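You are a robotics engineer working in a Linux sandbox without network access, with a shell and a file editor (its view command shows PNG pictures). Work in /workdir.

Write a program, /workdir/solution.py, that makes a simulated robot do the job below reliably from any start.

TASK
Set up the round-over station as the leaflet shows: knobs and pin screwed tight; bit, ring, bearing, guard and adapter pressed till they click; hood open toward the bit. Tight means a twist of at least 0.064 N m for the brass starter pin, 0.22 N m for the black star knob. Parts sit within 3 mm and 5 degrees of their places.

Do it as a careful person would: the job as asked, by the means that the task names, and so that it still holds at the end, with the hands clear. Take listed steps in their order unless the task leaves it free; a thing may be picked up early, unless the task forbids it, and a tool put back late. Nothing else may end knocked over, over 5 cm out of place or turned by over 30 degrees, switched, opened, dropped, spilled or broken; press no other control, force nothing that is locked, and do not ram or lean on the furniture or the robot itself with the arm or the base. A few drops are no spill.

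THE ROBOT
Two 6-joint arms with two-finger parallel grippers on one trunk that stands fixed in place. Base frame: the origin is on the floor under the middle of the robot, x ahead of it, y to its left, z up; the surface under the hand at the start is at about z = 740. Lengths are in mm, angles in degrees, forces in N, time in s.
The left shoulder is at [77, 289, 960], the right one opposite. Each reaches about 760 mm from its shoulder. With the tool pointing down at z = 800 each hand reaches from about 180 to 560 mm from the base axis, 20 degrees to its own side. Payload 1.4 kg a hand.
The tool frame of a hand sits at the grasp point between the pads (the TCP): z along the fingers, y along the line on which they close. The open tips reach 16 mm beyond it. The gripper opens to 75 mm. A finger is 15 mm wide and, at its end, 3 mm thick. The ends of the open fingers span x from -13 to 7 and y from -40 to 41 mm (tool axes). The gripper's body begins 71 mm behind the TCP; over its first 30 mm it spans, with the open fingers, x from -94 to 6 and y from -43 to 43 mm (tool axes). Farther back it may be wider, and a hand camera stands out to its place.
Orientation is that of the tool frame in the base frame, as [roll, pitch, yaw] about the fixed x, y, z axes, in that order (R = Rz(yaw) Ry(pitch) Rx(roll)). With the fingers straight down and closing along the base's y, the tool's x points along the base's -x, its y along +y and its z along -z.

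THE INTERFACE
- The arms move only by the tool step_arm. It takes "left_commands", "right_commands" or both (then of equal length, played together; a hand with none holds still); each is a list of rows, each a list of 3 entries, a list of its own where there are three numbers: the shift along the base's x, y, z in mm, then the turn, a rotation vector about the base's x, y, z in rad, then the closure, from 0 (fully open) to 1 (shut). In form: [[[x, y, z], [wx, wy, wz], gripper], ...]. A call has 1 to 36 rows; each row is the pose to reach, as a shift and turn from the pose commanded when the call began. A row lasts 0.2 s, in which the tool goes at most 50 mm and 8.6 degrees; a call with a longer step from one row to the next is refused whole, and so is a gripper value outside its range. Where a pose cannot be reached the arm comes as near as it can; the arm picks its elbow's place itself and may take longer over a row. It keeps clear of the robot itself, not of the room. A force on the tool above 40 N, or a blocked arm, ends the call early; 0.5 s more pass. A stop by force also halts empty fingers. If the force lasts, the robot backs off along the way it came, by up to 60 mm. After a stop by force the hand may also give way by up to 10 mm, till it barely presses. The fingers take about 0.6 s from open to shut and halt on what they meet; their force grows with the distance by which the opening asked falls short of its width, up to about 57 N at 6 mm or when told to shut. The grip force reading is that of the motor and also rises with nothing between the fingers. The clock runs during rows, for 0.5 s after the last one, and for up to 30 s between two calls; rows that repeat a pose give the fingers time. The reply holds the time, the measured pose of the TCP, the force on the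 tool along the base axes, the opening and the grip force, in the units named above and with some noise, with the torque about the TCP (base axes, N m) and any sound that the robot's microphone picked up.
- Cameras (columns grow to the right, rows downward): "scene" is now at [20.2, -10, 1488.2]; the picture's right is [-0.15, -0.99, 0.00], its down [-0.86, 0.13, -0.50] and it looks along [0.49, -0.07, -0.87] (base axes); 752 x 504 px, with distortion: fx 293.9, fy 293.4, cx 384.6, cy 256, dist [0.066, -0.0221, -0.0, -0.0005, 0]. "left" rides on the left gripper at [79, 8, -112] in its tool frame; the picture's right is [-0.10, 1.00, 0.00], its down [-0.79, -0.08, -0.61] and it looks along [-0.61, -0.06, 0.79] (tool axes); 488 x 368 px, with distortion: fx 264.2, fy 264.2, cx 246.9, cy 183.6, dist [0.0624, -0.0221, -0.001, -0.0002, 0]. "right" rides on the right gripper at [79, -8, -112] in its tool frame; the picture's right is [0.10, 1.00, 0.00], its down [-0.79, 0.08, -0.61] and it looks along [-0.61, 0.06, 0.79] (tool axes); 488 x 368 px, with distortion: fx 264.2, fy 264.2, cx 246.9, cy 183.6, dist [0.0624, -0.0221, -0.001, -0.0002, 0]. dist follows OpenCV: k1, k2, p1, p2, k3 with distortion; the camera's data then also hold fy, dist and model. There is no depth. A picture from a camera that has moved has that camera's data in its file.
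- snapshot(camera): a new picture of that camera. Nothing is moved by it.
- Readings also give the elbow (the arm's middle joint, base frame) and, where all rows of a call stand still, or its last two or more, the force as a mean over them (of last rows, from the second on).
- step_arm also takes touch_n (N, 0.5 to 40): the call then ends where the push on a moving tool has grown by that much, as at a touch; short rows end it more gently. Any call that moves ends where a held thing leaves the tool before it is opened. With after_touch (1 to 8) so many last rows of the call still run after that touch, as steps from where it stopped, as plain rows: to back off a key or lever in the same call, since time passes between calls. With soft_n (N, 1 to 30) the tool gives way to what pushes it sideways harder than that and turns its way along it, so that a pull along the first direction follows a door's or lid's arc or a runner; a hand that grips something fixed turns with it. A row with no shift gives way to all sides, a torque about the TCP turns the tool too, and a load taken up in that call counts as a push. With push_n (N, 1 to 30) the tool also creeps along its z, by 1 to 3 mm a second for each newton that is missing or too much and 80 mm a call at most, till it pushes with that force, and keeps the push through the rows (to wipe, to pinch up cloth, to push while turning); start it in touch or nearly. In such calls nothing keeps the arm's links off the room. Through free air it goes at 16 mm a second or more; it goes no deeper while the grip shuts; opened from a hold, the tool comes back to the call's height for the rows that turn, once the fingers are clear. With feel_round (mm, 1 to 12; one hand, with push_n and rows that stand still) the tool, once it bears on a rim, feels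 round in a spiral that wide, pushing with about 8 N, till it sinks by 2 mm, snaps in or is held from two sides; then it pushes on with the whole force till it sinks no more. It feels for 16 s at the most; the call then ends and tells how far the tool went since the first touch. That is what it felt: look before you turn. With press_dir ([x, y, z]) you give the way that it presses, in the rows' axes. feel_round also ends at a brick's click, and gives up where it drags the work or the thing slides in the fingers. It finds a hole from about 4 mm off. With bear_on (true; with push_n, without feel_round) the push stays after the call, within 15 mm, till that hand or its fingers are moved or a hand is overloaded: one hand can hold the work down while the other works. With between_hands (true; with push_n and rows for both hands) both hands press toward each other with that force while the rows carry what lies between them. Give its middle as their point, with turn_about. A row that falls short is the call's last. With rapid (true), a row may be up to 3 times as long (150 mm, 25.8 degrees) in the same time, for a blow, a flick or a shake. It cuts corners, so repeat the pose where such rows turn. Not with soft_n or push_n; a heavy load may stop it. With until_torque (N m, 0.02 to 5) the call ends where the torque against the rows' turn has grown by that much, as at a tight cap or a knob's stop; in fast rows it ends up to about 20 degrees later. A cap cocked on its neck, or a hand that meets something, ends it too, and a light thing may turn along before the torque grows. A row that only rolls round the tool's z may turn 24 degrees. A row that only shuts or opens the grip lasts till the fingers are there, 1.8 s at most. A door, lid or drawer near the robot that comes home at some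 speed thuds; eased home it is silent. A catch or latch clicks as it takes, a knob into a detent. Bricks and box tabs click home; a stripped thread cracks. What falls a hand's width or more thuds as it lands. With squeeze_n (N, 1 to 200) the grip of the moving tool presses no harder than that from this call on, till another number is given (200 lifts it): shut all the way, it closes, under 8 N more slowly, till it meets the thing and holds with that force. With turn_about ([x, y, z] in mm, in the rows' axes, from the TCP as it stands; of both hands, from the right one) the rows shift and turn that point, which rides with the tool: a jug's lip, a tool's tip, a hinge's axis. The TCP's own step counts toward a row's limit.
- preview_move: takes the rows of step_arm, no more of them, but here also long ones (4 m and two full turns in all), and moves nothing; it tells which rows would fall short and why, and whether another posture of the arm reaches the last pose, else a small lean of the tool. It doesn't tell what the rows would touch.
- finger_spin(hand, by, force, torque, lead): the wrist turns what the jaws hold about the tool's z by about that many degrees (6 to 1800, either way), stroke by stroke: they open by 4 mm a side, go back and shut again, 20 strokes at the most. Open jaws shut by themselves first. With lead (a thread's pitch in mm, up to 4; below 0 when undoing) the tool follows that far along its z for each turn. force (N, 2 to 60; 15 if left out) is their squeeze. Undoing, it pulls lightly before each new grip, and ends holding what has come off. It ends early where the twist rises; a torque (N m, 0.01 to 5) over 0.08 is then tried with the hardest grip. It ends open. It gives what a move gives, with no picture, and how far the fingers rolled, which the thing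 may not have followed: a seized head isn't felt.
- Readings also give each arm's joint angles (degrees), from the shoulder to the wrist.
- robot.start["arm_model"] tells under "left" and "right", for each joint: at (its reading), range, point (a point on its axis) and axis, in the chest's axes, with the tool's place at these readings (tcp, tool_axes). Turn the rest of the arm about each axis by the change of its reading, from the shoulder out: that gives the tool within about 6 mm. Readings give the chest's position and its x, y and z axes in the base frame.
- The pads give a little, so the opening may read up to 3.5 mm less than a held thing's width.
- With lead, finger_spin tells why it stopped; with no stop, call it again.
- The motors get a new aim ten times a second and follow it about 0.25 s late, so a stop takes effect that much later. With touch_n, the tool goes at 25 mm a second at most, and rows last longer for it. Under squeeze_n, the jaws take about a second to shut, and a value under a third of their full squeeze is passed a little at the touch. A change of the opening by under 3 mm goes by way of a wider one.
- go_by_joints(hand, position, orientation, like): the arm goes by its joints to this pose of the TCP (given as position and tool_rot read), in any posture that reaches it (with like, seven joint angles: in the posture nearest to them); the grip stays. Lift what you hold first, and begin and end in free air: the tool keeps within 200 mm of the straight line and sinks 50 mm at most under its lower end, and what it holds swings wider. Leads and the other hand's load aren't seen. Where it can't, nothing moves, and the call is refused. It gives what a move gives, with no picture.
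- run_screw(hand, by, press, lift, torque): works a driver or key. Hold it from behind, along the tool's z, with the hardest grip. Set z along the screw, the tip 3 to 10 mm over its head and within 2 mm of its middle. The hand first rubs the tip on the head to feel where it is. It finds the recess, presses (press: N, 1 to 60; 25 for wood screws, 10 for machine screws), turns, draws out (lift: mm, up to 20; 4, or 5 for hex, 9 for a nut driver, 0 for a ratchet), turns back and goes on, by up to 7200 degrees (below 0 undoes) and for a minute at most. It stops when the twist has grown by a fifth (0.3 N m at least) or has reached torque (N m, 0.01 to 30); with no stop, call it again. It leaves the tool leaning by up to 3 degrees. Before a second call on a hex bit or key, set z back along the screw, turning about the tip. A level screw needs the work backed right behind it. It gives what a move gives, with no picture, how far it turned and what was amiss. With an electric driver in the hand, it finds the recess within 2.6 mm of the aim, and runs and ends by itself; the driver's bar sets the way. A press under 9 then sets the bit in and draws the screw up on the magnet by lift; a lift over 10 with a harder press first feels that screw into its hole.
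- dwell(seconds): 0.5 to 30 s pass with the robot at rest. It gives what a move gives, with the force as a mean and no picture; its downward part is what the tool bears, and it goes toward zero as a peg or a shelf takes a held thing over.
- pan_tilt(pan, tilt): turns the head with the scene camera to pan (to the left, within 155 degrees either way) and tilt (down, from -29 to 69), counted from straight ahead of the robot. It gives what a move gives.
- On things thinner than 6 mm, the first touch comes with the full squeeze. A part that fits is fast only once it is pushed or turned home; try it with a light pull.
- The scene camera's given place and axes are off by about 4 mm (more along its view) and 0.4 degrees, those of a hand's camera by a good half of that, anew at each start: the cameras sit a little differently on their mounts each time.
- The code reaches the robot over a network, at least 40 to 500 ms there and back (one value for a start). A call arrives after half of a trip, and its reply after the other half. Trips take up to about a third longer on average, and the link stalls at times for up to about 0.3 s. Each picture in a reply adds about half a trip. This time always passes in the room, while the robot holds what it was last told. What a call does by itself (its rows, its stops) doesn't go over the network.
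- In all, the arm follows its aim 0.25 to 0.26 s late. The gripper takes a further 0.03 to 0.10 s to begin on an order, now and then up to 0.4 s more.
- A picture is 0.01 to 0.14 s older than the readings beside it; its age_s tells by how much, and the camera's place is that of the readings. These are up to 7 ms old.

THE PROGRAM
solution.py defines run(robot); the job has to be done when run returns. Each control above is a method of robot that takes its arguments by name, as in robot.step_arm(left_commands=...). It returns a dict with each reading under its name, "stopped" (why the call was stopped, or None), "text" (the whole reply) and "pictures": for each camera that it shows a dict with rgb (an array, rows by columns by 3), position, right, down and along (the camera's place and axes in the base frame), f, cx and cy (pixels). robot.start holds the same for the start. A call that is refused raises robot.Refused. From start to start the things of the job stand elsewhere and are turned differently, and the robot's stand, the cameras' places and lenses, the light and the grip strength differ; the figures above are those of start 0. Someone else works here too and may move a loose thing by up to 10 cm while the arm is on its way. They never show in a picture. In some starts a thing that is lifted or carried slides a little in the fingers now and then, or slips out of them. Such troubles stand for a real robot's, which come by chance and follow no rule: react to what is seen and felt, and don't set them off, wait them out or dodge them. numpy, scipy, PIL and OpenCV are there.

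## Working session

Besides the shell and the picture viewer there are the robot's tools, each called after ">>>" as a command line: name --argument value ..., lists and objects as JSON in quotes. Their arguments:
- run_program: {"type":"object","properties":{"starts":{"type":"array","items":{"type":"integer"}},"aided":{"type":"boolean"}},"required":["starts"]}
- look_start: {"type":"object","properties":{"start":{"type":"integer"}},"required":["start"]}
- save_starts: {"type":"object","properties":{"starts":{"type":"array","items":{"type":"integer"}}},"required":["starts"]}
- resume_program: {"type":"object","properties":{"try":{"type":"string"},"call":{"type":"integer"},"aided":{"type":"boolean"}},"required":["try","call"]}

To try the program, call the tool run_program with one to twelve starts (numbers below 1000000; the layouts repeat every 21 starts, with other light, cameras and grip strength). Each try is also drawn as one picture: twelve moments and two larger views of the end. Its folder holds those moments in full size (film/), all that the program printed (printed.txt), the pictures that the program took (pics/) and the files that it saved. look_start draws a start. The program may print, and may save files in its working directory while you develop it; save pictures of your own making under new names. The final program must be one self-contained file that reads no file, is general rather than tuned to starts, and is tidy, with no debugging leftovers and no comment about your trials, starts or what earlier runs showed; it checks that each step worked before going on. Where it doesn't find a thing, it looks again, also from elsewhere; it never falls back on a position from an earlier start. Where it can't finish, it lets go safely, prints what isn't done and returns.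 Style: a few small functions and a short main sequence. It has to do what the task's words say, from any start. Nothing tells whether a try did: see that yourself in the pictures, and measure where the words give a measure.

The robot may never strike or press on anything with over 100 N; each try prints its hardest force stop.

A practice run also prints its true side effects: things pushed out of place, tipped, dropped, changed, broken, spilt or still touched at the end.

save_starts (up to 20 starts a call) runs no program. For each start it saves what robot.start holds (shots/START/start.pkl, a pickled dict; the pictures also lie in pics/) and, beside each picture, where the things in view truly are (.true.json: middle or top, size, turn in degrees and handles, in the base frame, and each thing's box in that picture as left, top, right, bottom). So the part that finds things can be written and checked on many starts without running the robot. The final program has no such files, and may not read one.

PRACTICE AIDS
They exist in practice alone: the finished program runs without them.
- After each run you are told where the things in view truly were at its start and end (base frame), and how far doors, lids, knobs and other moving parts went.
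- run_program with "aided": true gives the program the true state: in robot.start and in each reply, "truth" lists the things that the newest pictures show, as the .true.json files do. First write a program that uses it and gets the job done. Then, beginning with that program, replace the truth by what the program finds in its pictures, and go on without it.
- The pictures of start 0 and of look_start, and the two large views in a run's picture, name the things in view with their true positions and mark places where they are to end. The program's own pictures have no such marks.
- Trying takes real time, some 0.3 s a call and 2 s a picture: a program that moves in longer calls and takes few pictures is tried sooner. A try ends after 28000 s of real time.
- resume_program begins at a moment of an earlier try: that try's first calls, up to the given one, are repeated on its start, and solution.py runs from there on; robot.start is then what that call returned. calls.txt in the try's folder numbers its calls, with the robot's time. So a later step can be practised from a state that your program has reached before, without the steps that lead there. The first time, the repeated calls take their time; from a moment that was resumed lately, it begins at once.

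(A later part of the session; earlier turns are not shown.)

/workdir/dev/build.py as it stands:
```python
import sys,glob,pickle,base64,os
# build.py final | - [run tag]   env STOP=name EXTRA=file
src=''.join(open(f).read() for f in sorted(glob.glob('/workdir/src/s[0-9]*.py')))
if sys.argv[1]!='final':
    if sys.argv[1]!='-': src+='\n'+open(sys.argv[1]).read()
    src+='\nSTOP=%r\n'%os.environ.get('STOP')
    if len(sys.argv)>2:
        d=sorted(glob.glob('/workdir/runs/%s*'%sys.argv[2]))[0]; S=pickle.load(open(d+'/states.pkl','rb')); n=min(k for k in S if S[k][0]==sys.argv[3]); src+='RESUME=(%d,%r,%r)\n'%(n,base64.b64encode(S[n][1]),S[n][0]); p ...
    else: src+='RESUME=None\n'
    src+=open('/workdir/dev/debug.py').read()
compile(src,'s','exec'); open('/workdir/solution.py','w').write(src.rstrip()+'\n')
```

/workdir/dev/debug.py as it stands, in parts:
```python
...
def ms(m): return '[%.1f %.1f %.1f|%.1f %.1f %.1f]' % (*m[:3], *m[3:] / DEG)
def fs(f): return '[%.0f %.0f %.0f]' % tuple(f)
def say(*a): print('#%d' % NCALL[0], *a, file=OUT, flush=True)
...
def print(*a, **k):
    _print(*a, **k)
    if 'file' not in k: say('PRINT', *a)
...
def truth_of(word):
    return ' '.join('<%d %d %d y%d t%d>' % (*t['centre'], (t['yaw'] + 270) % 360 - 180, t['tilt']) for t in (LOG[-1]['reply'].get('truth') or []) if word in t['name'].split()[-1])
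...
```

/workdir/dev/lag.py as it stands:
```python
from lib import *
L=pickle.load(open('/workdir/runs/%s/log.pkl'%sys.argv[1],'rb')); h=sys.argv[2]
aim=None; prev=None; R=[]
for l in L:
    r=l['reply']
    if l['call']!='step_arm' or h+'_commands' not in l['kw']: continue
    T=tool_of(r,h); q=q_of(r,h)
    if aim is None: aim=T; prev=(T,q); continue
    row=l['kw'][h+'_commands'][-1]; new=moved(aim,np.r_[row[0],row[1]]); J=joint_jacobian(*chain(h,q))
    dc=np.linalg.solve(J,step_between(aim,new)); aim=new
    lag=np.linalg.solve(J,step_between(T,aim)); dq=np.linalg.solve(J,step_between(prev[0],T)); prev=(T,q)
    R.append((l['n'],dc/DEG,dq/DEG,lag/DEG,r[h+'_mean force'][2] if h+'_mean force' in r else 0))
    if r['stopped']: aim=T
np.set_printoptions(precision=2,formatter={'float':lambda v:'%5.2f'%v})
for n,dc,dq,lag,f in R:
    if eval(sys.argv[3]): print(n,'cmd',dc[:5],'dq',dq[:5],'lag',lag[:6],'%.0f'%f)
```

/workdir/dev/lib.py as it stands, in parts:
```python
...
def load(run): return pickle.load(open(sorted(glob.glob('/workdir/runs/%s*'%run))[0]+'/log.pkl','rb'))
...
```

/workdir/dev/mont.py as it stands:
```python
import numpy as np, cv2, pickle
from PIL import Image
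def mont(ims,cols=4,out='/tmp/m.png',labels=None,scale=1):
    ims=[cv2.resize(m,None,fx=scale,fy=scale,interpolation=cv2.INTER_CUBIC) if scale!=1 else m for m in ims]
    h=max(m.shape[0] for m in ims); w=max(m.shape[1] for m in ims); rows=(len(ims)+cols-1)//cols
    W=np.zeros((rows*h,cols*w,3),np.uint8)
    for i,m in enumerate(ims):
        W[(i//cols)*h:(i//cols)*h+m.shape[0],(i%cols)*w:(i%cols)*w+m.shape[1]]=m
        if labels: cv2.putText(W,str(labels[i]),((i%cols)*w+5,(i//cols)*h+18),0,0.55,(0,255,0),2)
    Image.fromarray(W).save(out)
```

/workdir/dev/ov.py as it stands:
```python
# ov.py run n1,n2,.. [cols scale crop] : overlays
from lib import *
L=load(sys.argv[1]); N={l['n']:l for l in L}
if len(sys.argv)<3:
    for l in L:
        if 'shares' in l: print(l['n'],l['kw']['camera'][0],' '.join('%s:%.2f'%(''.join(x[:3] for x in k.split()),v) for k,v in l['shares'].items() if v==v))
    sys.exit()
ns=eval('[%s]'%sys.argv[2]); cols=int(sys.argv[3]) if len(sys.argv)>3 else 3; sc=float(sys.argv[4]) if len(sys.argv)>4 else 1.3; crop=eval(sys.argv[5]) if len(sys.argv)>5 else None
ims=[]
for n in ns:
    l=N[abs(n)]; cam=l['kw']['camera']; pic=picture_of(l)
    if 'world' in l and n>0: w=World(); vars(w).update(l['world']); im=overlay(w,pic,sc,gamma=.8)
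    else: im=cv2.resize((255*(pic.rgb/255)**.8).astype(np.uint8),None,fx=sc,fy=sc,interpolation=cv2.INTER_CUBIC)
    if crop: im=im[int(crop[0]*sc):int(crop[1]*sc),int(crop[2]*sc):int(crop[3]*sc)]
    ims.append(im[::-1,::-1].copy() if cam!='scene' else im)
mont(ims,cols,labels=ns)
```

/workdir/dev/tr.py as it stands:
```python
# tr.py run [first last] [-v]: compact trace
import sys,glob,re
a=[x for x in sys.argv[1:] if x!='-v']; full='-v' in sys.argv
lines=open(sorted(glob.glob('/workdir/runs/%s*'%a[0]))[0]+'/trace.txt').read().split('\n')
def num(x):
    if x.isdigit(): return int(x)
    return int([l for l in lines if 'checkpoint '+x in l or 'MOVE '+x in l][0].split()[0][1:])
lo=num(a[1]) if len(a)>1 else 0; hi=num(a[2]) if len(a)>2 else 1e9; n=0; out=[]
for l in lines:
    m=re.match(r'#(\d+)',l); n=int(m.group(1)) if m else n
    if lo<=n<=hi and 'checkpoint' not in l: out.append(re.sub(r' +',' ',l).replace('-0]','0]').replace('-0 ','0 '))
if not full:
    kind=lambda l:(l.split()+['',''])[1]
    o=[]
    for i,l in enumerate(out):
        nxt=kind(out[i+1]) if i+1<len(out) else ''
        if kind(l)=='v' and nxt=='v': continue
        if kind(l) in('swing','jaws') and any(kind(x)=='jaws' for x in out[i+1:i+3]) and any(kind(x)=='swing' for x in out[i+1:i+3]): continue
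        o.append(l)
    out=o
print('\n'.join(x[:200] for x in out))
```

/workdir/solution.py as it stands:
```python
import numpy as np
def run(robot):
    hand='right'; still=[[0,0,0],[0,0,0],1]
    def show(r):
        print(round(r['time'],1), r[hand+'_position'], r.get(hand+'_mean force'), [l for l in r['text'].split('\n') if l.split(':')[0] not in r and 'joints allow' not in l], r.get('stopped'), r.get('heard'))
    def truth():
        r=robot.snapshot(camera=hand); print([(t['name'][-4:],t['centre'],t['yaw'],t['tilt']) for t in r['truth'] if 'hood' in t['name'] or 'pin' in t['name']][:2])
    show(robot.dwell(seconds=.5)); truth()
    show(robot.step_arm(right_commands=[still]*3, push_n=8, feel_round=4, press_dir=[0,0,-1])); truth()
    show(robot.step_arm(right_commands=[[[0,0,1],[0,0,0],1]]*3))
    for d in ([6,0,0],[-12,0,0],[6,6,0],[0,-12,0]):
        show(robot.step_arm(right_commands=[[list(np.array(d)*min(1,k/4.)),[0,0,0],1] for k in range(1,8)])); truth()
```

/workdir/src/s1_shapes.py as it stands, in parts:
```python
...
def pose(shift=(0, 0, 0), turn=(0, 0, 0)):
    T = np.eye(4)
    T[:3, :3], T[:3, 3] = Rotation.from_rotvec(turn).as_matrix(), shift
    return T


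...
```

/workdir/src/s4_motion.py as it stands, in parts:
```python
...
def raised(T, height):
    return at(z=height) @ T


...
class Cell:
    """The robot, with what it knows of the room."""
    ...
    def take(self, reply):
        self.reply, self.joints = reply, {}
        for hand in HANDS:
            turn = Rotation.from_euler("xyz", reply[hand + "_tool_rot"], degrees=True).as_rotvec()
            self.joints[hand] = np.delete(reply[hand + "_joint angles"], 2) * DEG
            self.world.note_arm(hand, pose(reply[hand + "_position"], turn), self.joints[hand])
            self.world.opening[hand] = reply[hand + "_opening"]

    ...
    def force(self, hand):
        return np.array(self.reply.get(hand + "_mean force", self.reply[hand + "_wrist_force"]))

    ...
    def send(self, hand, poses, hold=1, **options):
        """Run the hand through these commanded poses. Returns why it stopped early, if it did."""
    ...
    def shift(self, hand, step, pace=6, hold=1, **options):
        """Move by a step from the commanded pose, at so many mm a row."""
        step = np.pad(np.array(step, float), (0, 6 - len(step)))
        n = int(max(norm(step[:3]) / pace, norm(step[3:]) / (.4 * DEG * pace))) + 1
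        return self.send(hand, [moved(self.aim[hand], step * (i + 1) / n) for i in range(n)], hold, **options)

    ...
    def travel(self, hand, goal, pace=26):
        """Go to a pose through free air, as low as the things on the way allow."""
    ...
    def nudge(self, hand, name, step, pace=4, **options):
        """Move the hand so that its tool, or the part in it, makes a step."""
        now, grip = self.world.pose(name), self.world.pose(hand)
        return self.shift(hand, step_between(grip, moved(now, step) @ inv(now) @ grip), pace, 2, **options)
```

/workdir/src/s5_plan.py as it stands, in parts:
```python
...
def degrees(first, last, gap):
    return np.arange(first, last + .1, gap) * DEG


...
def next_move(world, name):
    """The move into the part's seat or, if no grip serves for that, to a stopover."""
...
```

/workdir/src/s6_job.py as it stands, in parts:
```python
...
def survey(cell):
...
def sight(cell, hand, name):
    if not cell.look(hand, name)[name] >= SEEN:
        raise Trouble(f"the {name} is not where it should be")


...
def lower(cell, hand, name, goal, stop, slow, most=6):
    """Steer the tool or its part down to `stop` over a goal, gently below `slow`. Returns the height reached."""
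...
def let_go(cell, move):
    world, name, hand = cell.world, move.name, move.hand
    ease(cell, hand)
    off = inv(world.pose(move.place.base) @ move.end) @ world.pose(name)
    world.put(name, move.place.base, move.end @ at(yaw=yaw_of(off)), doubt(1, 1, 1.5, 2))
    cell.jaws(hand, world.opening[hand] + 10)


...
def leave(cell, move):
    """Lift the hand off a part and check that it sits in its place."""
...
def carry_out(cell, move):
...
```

View /tmp/m.png

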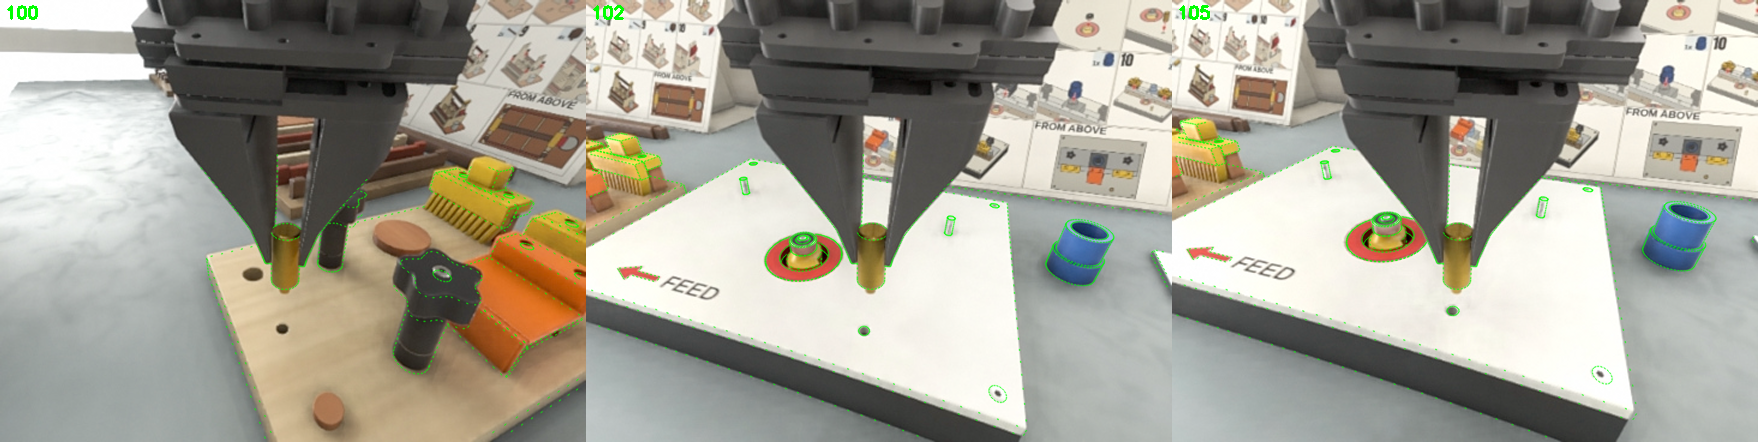

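```bash
cd /workdir/dev; python3 - <<'E'
from lib import *
L=load('013_start1')
for l in L:
    if 101<=l['n']<=113 and l['call']=='step_arm': r=l['reply']; print(l['n'],r['time'],r['right_position'],r['right_tool_rot'],r.get('right_mean force'),r['right_opening'],np.round(l['kw']['right_commands'][-1][0],1),np.round(np.degrees(l['kw']['right_commands'][-1][1]),1),len(l['kw']['right_commands']))
E
python3 lag.py 013_start1 right '100<n<111'
```

```text
101 224.0 [382.8, -202.4, 849.6] [178.1, 17.1, -169.8] [0.87, 0.31, -0.16] 12.6 [  57.8 -359.2   20.6] [ -0.3   0.7 -43.8] 35
103 226.3 [385.4, -199.7, 828.7] [177.8, 17.9, -169.9] [-0.19, -0.05, 0.45] 12.6 [  1.7   2.8 -21.9] [ 0.5 -0.4 -0.2] 6
104 227.6 [385.5, -199.8, 827.7] [177.8, 17.9, -169.9] [0.14, 0.21, 0.23] 12.6 [-0.5  0.1 -1.4] [-0.   0.2 -0.1] 3
106 230.0 [384.0, -199.3, 819.4] [177.7, 17.6, -170.1] [-0.1, -0.01, 0.32] 12.6 [-0.7  0.6 -7. ] [0.  0.3 0. ] 6
107 231.4 [383.9, -199.2, 816.5] [177.7, 17.3, -170.2] [-1.04, -0.45, 0.05] 12.6 [ 0.1  0.4 -3. ] [-0.   0.1  0.1] 4
108 232.9 [385.7, -196.5, 814.3] [177.2, 17.7, -170.1] [-0.17, 0.02, 0.72] 12.6 [ 0.1  0.3 -3. ] [ 0.  -0.1  0.2] 4
109 234.6 [385.9, -197.4, 813.7] [177.3, 17.9, -170.2] [-1.37, -0.05, 12.43] 12.6 [-1.4 -2.1 -3. ] [-0.5  0.1  0.1] 5
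110 238.5 [390.3, -193.4, 814.1] [179.9, 17.6, 132.3] [-2.13, 0.04, 10.7] 12.6 [3.3 4.2 0.3] [ -2.9   1.2 -59.5] 11
111 240.0 [388.3, -193.6, 811.8] [-179.7, 17.4, 131.8] [-0.23, -0.04, 1.9] 23.7 [0. 0. 0.] [0. 0. 0.] 3
112 244.9 [389.7, -205.2, 814.5] [176.7, 20.2, -100.0] [-1.34, 0.39, 0.43] 23.7 [-0.3 -9.9  3.4] [  6.2  -2.2 130.3] 21
113 246.4 [389.7, -205.0, 814.4] [176.7, 20.4, -99.9] [-0.78, -0.04, 0.48] 0.0 [0. 0. 0.] [0. 0. 0.] 3
101 cmd [-61.71 -10.84  8.71  2.99 -5.20] dq [-61.62 -11.48  8.40  4.24 -4.59] lag [-0.05  0.23  0.28 -1.21 -0.06  0.86] -0
103 cmd [ 0.18  2.86  2.16 -5.54 -0.27] dq [ 0.22  2.67  2.19 -5.69 -0.12] lag [-0.08  0.47  0.21 -1.07 -0.20  1.04] 0
104 cmd [ 0.02  0.21  0.06 -0.10  0.00] dq [-0.02  0.14  0.08 -0.22 -0.01] lag [-0.04  0.54  0.19 -0.95 -0.19  1.17] 0
106 cmd [ 0.07  1.02  0.50 -1.28 -0.08] dq [ 0.09  1.07  0.78 -1.56 -0.04] lag [-0.06  0.51 -0.10 -0.66 -0.23  0.96] 0
107 cmd [ 0.05  0.51  0.11 -0.52 -0.03] dq [ 0.01  0.59 -0.06 -0.23 -0.00] lag [-0.02  0.42  0.06 -0.95 -0.26  0.77] 0
108 cmd [ 0.05  0.39  0.30 -0.78 -0.03] dq [ 0.13  0.46  0.06 -0.97 -0.44] lag [-0.10  0.37  0.30 -0.77  0.16  0.61] 1
109 cmd [-0.06  0.23  0.46 -0.43  0.38] dq [-0.09 -0.06  0.29 -0.41  0.12] lag [-0.06  0.66  0.48 -0.79  0.42  0.37] 12
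110 cmd [ 2.26  7.55 -12.29 24.37 10.06] dq [ 1.91  7.43 -12.14 23.72  9.37] lag [ 0.00  0.94  0.00  0.34  0.41  1.78] 11
```

```bash
cd /workdir/dev; cat > e8.py <<'E'

def trial(cell, name):
    world = cell.world; move = next_move(world, name); hand, place = move.hand, move.place
    if place is not SEATS[name]: carry_out(cell, move); move = next_move(world, name); hand, place = move.hand, move.place
    take(cell, move); goal = lambda: world.pose(place.base) @ move.end
    cell.travel(hand, raised(at(place.aside) @ goal(), place.entry + 30) @ inv(world.pose(name)) @ world.pose(hand), 20); sight(cell, hand, name)
    for k, off in enumerate([(2.8, 0), (0, 2.8), (-2, -2), (0, -3.5)] * 2):
        wrong = lambda: at(abs(off[0]) if place.aside else off[0], off[1]) @ goal()
        lower(cell, hand, name, wrong, place.entry + 9, 0); sight(cell, hand, name)
        lower(cell, hand, name, wrong, -4, place.entry + 2, 4); sight(cell, hand, name); say('RES', name, k, 'contact', ms(-cell.miss(name, goal())), truth_of(name), fs(cell.force(hand)))
        if -cell.miss(name, goal())[2] > place.short + 1.2:
            if k < 4:
                t = cell.reply['time']; cell.send(hand, [cell.aim[hand]], 2, push_n=8, feel_round=4, press_dir=[0, 0, -1]); say('RES      %.0fs' % (cell.reply['time'] - t), {k: v for k, v in cell.reply.items() if not k.startswith(('left', 'right', 'chest', 'head', 'text', 'time', 'truth', 'pictures'))})
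                sight(cell, hand, name); say('RES      felt', ms(-cell.miss(name, goal())), truth_of(name), fs(cell.force(hand)))
            else:
                for i in range(5):
                    miss = cell.miss(name, goal()); cell.nudge(hand, name, np.r_[miss[:2], np.clip((cell.force(hand)[2] - 4) / 2.5, -2, 2), miss[3:] * .6], 1.6)
                    sight(cell, hand, name); say('RES      slid', ms(-cell.miss(name, goal())), truth_of(name), fs(cell.force(hand)))
                    if -cell.miss(name, goal())[2] < place.entry - 1.5: break
        if k < 7: cell.shift(hand, (0, 0, place.entry + 22 + cell.miss(name, goal())[2]), 5, 2)
    lower(cell, hand, name, goal, -4, place.entry + 2, 4)
    if name == 'hood':
        for d in ([7,0,0],[-14,0,0],[7,7,0],[0,-14,0]):
            cell.shift(hand, d, 3, 3); sight(cell, hand, name); say('RES play', ms(-cell.miss(name, goal())), truth_of(name), fs(cell.force(hand)))
    let_go(cell, move); leave(cell, move)
def run(robot):
    cell = Cell(robot); survey(cell)
    for name in (('pin',) if cell.world.pose('plate')[1, 3] < -110 else ('fence', 'hood')):
        trial(cell, name)
E
python3 build.py e8.py
```

```text
(no output)
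```

>>> run_program --starts '[1,19]' --aided true

```text
start 1: the program ran to its end; ended at 216 s after 115 calls; force stops 0; side effects: none; picture: runs/016_start1/film.png
truly, at the start (base frame, mm): aluminium fence middle [460.0, -452.0, 769.0], turned -6.0 degrees; grey dust hood middle [294.0, -234.0, 767.0], turned -96.0 degrees; yellow featherboard middle [515.0, 197.0, 786.0], turned -94.0 degrees; yellow featherboard middle [510.0, 116.0, 786.0], turned -94.0 degrees; yellow round-over bit middle [326.0, 217.0, 769.0], turned -94.0 degrees; red insert ring middle [444.0, 201.0, 769.0], turned -94.0 degrees; guide bearing middle [320.0, 121.0, 767.0], turned -94.0 degrees; brass starter pin middle [323.0, 169.0, 769.0], turned -94.0 degrees; orange bit guard middle [440.0, 121.0, 777.0], turned -94.0 degrees; blue hose adapter middle [547.0, -343.0, 762.0], turned -118.0 degrees; black star knob middle [380.0, 205.0, 786.0], turned -94.0 degrees; black star knob middle [374.0, 125.0, 786.0], turned -94.0 degrees; drilled bit holder middle [419.0, 163.0, 763.0], turned -94.0 degrees; brown slat middle [513.0, 307.0, 760.0], turned 0.0 degrees; red slat middle [513.0, 340.0, 760.0], turned 0.0 degrees
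truly, at the end (base frame, mm): aluminium fence middle [460.0, -452.0, 769.0], turned -6.0 degrees; grey dust hood middle [294.0, -234.0, 767.0], turned -96.0 degrees; yellow featherboard middle [515.0, 197.0, 786.0], turned -94.0 degrees; yellow featherboard middle [510.0, 116.0, 786.0], turned -94.0 degrees; yellow round-over bit middle [326.0, 217.0, 769.0], turned -94.0 degrees; red insert ring middle [444.0, 201.0, 769.0], turned -94.0 degrees; guide bearing middle [320.0, 121.0, 767.0], turned -94.0 degrees; brass starter pin middle [390.0, -195.0, 797.0], turned -120.0 degrees; orange bit guard middle [440.0, 121.0, 777.0], turned -94.0 degrees; blue hose adapter middle [547.0, -343.0, 762.0], turned -118.0 degrees; black star knob middle [380.0, 205.0, 786.0], turned -94.0 degrees; black star knob middle [374.0, 125.0, 786.0], turned -94.0 degrees; red slat middle [513.0, 439.0, 760.0], turned 0.0 degrees; brown slat middle [513.0, 406.0, 760.0], turned 0.0 degrees; cream slat middle [513.0, 472.0, 760.0], turned 0.0 degrees; cream slat middle [513.0, 373.0, 760.0], turned 0.0 degrees
uble(f"the {name} does not sit in its place")
<run_path>.Trouble: the pin does not sit in its place

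start 19: the program ran to its end; ended at 645 s after 299 calls; force stops 0; side effects: none; picture: runs/016_start19/film.png
truly, at the start (base frame, mm): aluminium fence middle [497.0, -361.0, 769.0], turned -7.0 degrees; grey dust hood middle [314.0, -195.0, 767.0], turned -54.0 degrees; yellow featherboard middle [526.0, 247.0, 786.0], turned -92.0 degrees; yellow featherboard middle [522.0, 166.0, 786.0], turned -92.0 degrees; yellow round-over bit middle [336.0, 262.0, 769.0], turned -92.0 degrees; red insert ring middle [454.0, 249.0, 769.0], turned -92.0 degrees; guide bearing middle [332.0, 166.0, 767.0], turned -92.0 degrees; brass starter pin middle [334.0, 214.0, 769.0], turned -92.0 degrees; orange bit guard middle [452.0, 169.0, 777.0], turned -92.0 degrees; blue hose adapter middle [473.0, -251.0, 762.0], turned -107.0 degrees; black star knob middle [390.0, 252.0, 786.0], turned -92.0 degrees; black star knob middle [387.0, 172.0, 786.0], turned -92.0 degrees; red slat middle [513.0, 440.0, 760.0], turned 0.0 degrees; brown slat middle [513.0, 407.0, 760.0], turned 0.0 degrees; cream slat middle [513.0, 473.0, 760.0], turned 0.0 degrees; brown slat middle [513.0, 506.0, 760.0], turned 0.0 degrees
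truly, at the end (base frame, mm): aluminium fence middle [492.0, -30.0, 809.0], turned -90.0 degrees; grey dust hood middle [496.0, -30.0, 807.0], turned -91.0 degrees; yellow featherboard middle [526.0, 247.0, 786.0], turned -92.0 degrees; yellow featherboard middle [522.0, 166.0, 786.0], turned -92.0 degrees; yellow round-over bit middle [336.0, 262.0, 769.0], turned -92.0 degrees; red insert ring middle [454.0, 249.0, 769.0], turned -92.0 degrees; guide bearing middle [332.0, 166.0, 767.0], turned -92.0 degrees; brass starter pin middle [334.0, 214.0, 769.0], turned -92.0 degrees; orange bit guard middle [452.0, 169.0, 777.0], turned -92.0 degrees; black star knob middle [390.0, 252.0, 786.0], turned -92.0 degrees; black star knob middle [387.0, 172.0, 786.0], turned -92.0 degrees; leaflet middle [706.0, -65.0, 873.0], turned -90.0 degrees; drilled bit holder middle [430.0, 210.0, 763.0], turned -92.0 degrees; red slat middle [513.0, 440.0, 760.0], turned 0.0 degrees; cream slat middle [513.0, 473.0, 760.0], turned 0.0 degrees; brown slat middle [513.0, 407.0, 760.0], turned 0.0 degrees
```

```bash
cd /workdir; grep -h "RES\|Trouble\|Error" runs/016_start1/trace.txt runs/016_start19/trace.txt | cut -c1-230 | sed 's/  */ /g'
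```

```text
#23 RES pin 0 contact [0.5 0.3 6.5|0.2 0.5 0.1] <390 -195 797 y-37 t0> [-5 -1 12]
#32 RES pin 1 contact [0.6 1.1 6.5|-0.4 -0.2 -0.3] <390 -195 797 y-37 t0> [-1 -3 15]
#40 RES pin 2 contact [-1.8 -1.7 8.5|0.0 0.1 0.1] <388 -197 799 y-36 t0> [-2 -1 8]
#41 RES 17s {'stopped': None, 'the right tool went since the first touch': [2.8, 2.3, -2.4]}
#42 RES felt [0.8 -0.2 5.8|-0.8 1.2 -0.7] <390 -195 797 y-32 t0> [-2 -0 8]
#50 RES pin 3 contact [-0.2 -3.6 7.7|-0.1 0.1 0.1] <389 -200 799 y-31 t1> [-3 -1 8]
#51 RES 17s {'stopped': None, 'the right tool went since the first touch': [0.2, 0.2, -0.1]}
#52 RES felt [1.0 -3.7 8.3|0.6 -2.4 0.3] <390 -200 799 y-31 t4> [-1 -1 8]
#61 RES pin 4 contact [0.4 0.4 6.4|-0.1 0.6 -0.2] <390 -195 797 y-31 t0> [-2 -1 10]
#69 RES pin 5 contact [-0.7 3.0 8.3|-0.0 -0.0 0.2] <389 -192 799 y-31 t1> [-1 -0 4]
#71 RES slid [-0.7 3.0 8.3|0.2 -0.1 0.2] <389 -192 799 y-31 t1> [-1 0 7]
#73 RES slid [0.7 0.1 8.4|-0.0 -0.1 -0.1] <390 -195 799 y-31 t0> [-2 1 -1]
#75 RES slid [0.3 0.2 7.8|-0.0 0.0 -0.1] <390 -196 798 y-31 t0> [0 1 0]
#77 RES slid [0.6 0.4 6.6|0.1 0.0 -0.2] <390 -195 797 y-31 t0> [0 1 1]
#85 RES pin 6 contact [-2.4 -2.3 8.2|-0.1 -0.1 -0.2] <387 -199 799 y-31 t0> [-2 -1 6]
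#87 RES slid [-2.3 -2.2 8.6|-0.4 0.8 -0.1] <387 -198 799 y-31 t1> [-3 -1 6]
#89 RES slid [-2.2 -1.7 8.5|-0.4 0.8 -0.1] <387 -198 799 y-31 t1> [-2 -1 7]
#91 RES slid [4.4 1.1 9.0|-0.2 -0.7 0.1] <394 -195 799 y-31 t1> [-1 -0 -0]
#93 RES slid [3.9 0.4 8.4|-0.1 -0.9 -0.0] <393 -195 799 y-31 t1> [0 0 4]
#95 RES slid [3.7 0.4 8.7|0.1 -1.5 0.0] <393 -195 799 y-31 t1> [2 0 3]
#104 RES pin 7 contact [-0.6 -3.6 8.2|-0.0 0.2 0.3] <389 -199 799 y-31 t0> [-3 -1 12]
#106 RES slid [-0.5 -1.9 8.6|-0.1 0.1 0.4] <389 -199 799 y-31 t0> [-3 -2 9]
#108 RES slid [0.3 1.8 8.9|-0.1 0.0 0.6] <390 -195 799 y-30 t0> [-1 -1 0]
#110 RES slid [0.6 0.4 7.0|-0.1 -0.1 0.3] <390 -195 797 y-30 t0> [0 0 1]
 raise Trouble(f"the {name} does not sit in its place")
<run_path>.Trouble: the pin does not sit in its place
#53 RES fence 0 contact [2.2 -0.8 0.3|-0.1 0.2 0.3] <493 -31 809 y0 t0> [-7 -3 6]
#67 RES fence 1 contact [1.8 1.0 1.2|0.5 -0.2 -0.1] <493 -30 809 y0 t0> [-0 -3 8]
#84 RES fence 2 contact [0.8 -1.0 -0.6|0.5 -0.1 0.0] <492 -31 810 y0 t0> [3 1 5]
#93 RES fence 3 contact [2.9 -2.0 15.2|1.1 -0.5 0.3] <494 -33 825 y0 t1> [-1 -0 7]
#94 RES 18s {'stopped': None, 'the right tool went since the first touch': [2.0, 4.2, -3.9]}
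#95 RES felt [4.0 0.6 8.4|-3.7 -0.2 1.7] <495 -28 819 y1 t4> [-1 -1 4]
#109 RES fence 4 contact [2.1 -0.1 -1.3|0.5 0.3 0.1] <493 -31 810 y0 t0> [-5 -1 5]
#124 RES fence 5 contact [1.2 1.5 -1.9|0.5 0.1 0.1] <493 -30 809 y0 t0> [-3 -5 8]
#144 RES fence 6 contact [1.7 0.2 1.1|1.1 -0.6 0.0] <492 -31 810 y0 t0> [2 -1 7]
#161 RES fence 7 contact [2.1 -0.0 0.9|1.1 -0.5 0.2] <492 -31 809 y0 t0> [1 4 7]
#187 RES hood 0 contact [0.0 0.1 -0.3|-0.2 0.5 0.1] <497 -30 807 y0 t0> [-4 -3 4]
#197 RES hood 1 contact [-0.3 3.1 6.0|0.1 -0.1 -0.1] <497 -27 813 y0 t1> [2 0 8]
#198 RES 18s {'stopped': None, 'the right tool went since the first touch': [0.7, 0.5, -1.3]}
#199 RES felt [1.3 5.4 5.3|2.0 -0.7 -1.0] <498 -26 812 y-1 t2> [-0 -1 8]
#208 RES hood 2 contact [1.4 -5.0 6.3|-0.7 0.3 0.2] <498 -35 813 y0 t1> [-0 0 7]
#209 RES 18s {'stopped': None, 'the right tool went since the first touch': [3.1, 3.1, -0.7]}
#210 RES felt [6.4 -0.7 5.8|0.7 -1.9 -0.1] <502 -31 813 y-1 t1> [-1 0 8]
#218 RES hood 3 contact [0.1 -6.7 6.2|-0.4 0.2 -0.2] <497 -37 813 y-1 t1> [2 1 5]
#219 RES 19s {'stopped': None, 'the right tool went since the first touch': [1.1, -0.8, 0.1]}
#220 RES felt [0.3 -7.9 6.2|-0.9 1.1 0.5] <498 -38 813 y0 t2> [-0 0 8]
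#228 RES hood 4 contact [1.3 0.2 4.1|0.0 0.5 -0.0] <497 -29 813 y-1 t0> [-2 -2 4]
#230 RES slid [0.2 0.1 0.4|0.0 0.2 0.0] <497 -30 807 y-1 t0> [1 0 1]
#238 RES hood 5 contact [-0.5 3.0 5.9|0.1 0.0 0.1] <496 -28 813 y0 t0> [2 0 6]
#240 RES slid [-0.5 3.0 6.2|0.2 0.0 0.1] <496 -27 813 y0 t0> [-1 -1 4]
#242 RES slid [0.0 2.1 6.0|0.4 -0.1 -0.0] <496 -27 813 y0 t0> [2 1 7]
#244 RES slid [-0.3 0.5 6.1|0.4 -0.1 -0.2] <496 -29 813 y-1 t0> [-1 -1 1]
#246 RES slid [-0.1 -0.7 4.8|0.3 0.1 -0.2] <497 -30 812 y-1 t0> [-3 -1 0]
#248 RES slid [-0.4 -0.2 3.4|0.1 0.2 -0.1] <497 -31 810 y-1 t0> [-2 -2 -0]
#258 RES hood 6 contact [2.9 -1.8 6.2|-0.1 -0.0 0.2] <500 -32 813 y0 t0> [-3 -2 8]
#260 RES slid [3.2 -1.7 6.2|0.0 -0.4 0.2] <500 -32 813 y0 t0> [2 1 12]
#262 RES slid [2.8 -0.9 6.5|-0.1 -1.0 0.3] <499 -31 813 y0 t1> [2 1 8]
#264 RES slid [2.9 0.9 6.7|0.1 -0.9 -0.0] <500 -30 813 y-1 t1> [0 -1 1]
#266 RES slid [2.5 0.8 6.6|0.2 -1.0 0.0] <499 -30 813 y-1 t1> [3 0 5]
#268 RES slid [1.2 1.2 6.6|0.2 -0.5 0.1] <498 -30 813 y0 t1> [-1 -1 2]
#278 RES hood 7 contact [-0.8 -3.2 6.1|-0.1 0.1 0.2] <496 -33 813 y0 t0> [-3 -1 4]
#280 RES slid [-0.7 -3.2 6.1|-0.5 0.4 0.3] <496 -33 813 y0 t1> [-3 -2 4]
#282 RES slid [-0.8 -2.8 5.8|-1.1 0.4 0.4] <496 -33 812 y0 t1> [-3 -2 4]
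#284 RES slid [-0.6 -2.8 5.9|-0.8 -0.0 0.3] <496 -33 812 y0 t1> [2 1 9]
#286 RES slid [-0.2 -1.8 6.2|-0.9 0.3 0.2] <497 -32 812 y0 t1> [-3 -3 3]
#288 RES slid [-0.6 -1.6 6.3|-0.8 0.2 0.2] <497 -32 812 y0 t1> [1 0 7]
#290 RES play [0.7 -0.6 2.8|-0.3 1.2 -0.2] <497 -30 809 y0 t1> [-4 -3 1]
#292 RES play [-1.5 1.5 2.4|0.3 -0.7 0.1] <496 -30 807 y0 t1> [5 0 1]
#294 RES play [-0.8 0.4 3.0|-1.1 0.3 0.2] <496 -29 810 y0 t1> [-2 -5 -0]
#296 RES play [-0.8 0.2 0.6|0.7 0.2 -0.2] <496 -30 807 y-1 t0> [2 2 3]
```

```bash
cd /workdir/dev; python3 tr.py 013_start2 0 4; python3 ov.py 013_start2 4 1 1.8; cat t1.py
```

```text
#4 search plate True (495.5 -77.6 779.8 y-0.2 t0.0) 
#4 search leaflet True (737.8 -39.2 740.1 y-2.0 t0.0) 
#4 search holder True (500.9 206.4 740.0 y-18.5 t0.0) 
#4 search fence True (510.6 -407.0 740.0 y88.1 t0.0) <508 -427 769 y88 t0>
#4 search adapter True (547.9 -309.6 740.0 y-0.1 t0.0) <546 -312 762 y13 t0>
#4 search hood True (538.1 -304.2 740.0 y40.3 t0.0) <359 -217 767 y20 t0>
#4 MOVE bit left 6.6 (422.6 287.3 788.1 y-58.5 t25.0) > plate (488.7 -74.3 790.1 y-40.2 t25.0)
from lib import *
ims=[]
for s in eval(sys.argv[1]):
    L=pickle.load(open('../runs/007_start%d/log.pkl'%s,'rb')); S=[l for l in L if 'pic' in l]
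    w=World()
    for h in HANDS: w.note_arm(h,tool_of(S[0]['last'],h),q_of(S[0]['last'],h)); w.opening[h]=75
    w.put('scene camera',None,camera_pose(S[0]['pic']),doubt(3,6,.4,.4)); pic=Picture(S[0]['pic'],'scene')
    R=lambda a,b,c: np.arange(a,b+.1,c)*DEG
    for name,area,yaws,lift in (('plate',(330,600,-250,150),R(-20,20,5),39.8),('leaflet',(560,850,-400,200),R(-21,21,3),0),('holder',(300,650,0,460),R(-45,45,5),0),('fence',(280,700,-580,-150),R(50,130,4),0),('adapter',(220,720,-520,100),[0],0),('hood',(200,680,-520,100),R(-180,165,15),0)):
        t=time.time(); w.put(name,None,at(),ON_TABLE)
        if name=='holder':
            for n,T in ON_HOLDER.items(): w.put(n,'holder',T,SEATED)
        ok=search(w,pic,name,area,yaws,lift); print(s,name,ok,ps(w.pose(name)),' '.join('%.2f'%a for a,T in w.trials),'%.1fs'%(time.time()-t),flush=True)
    ims.append(overlay(w,pic,2)[160:740,400:1240])
mont(ims,2)
```

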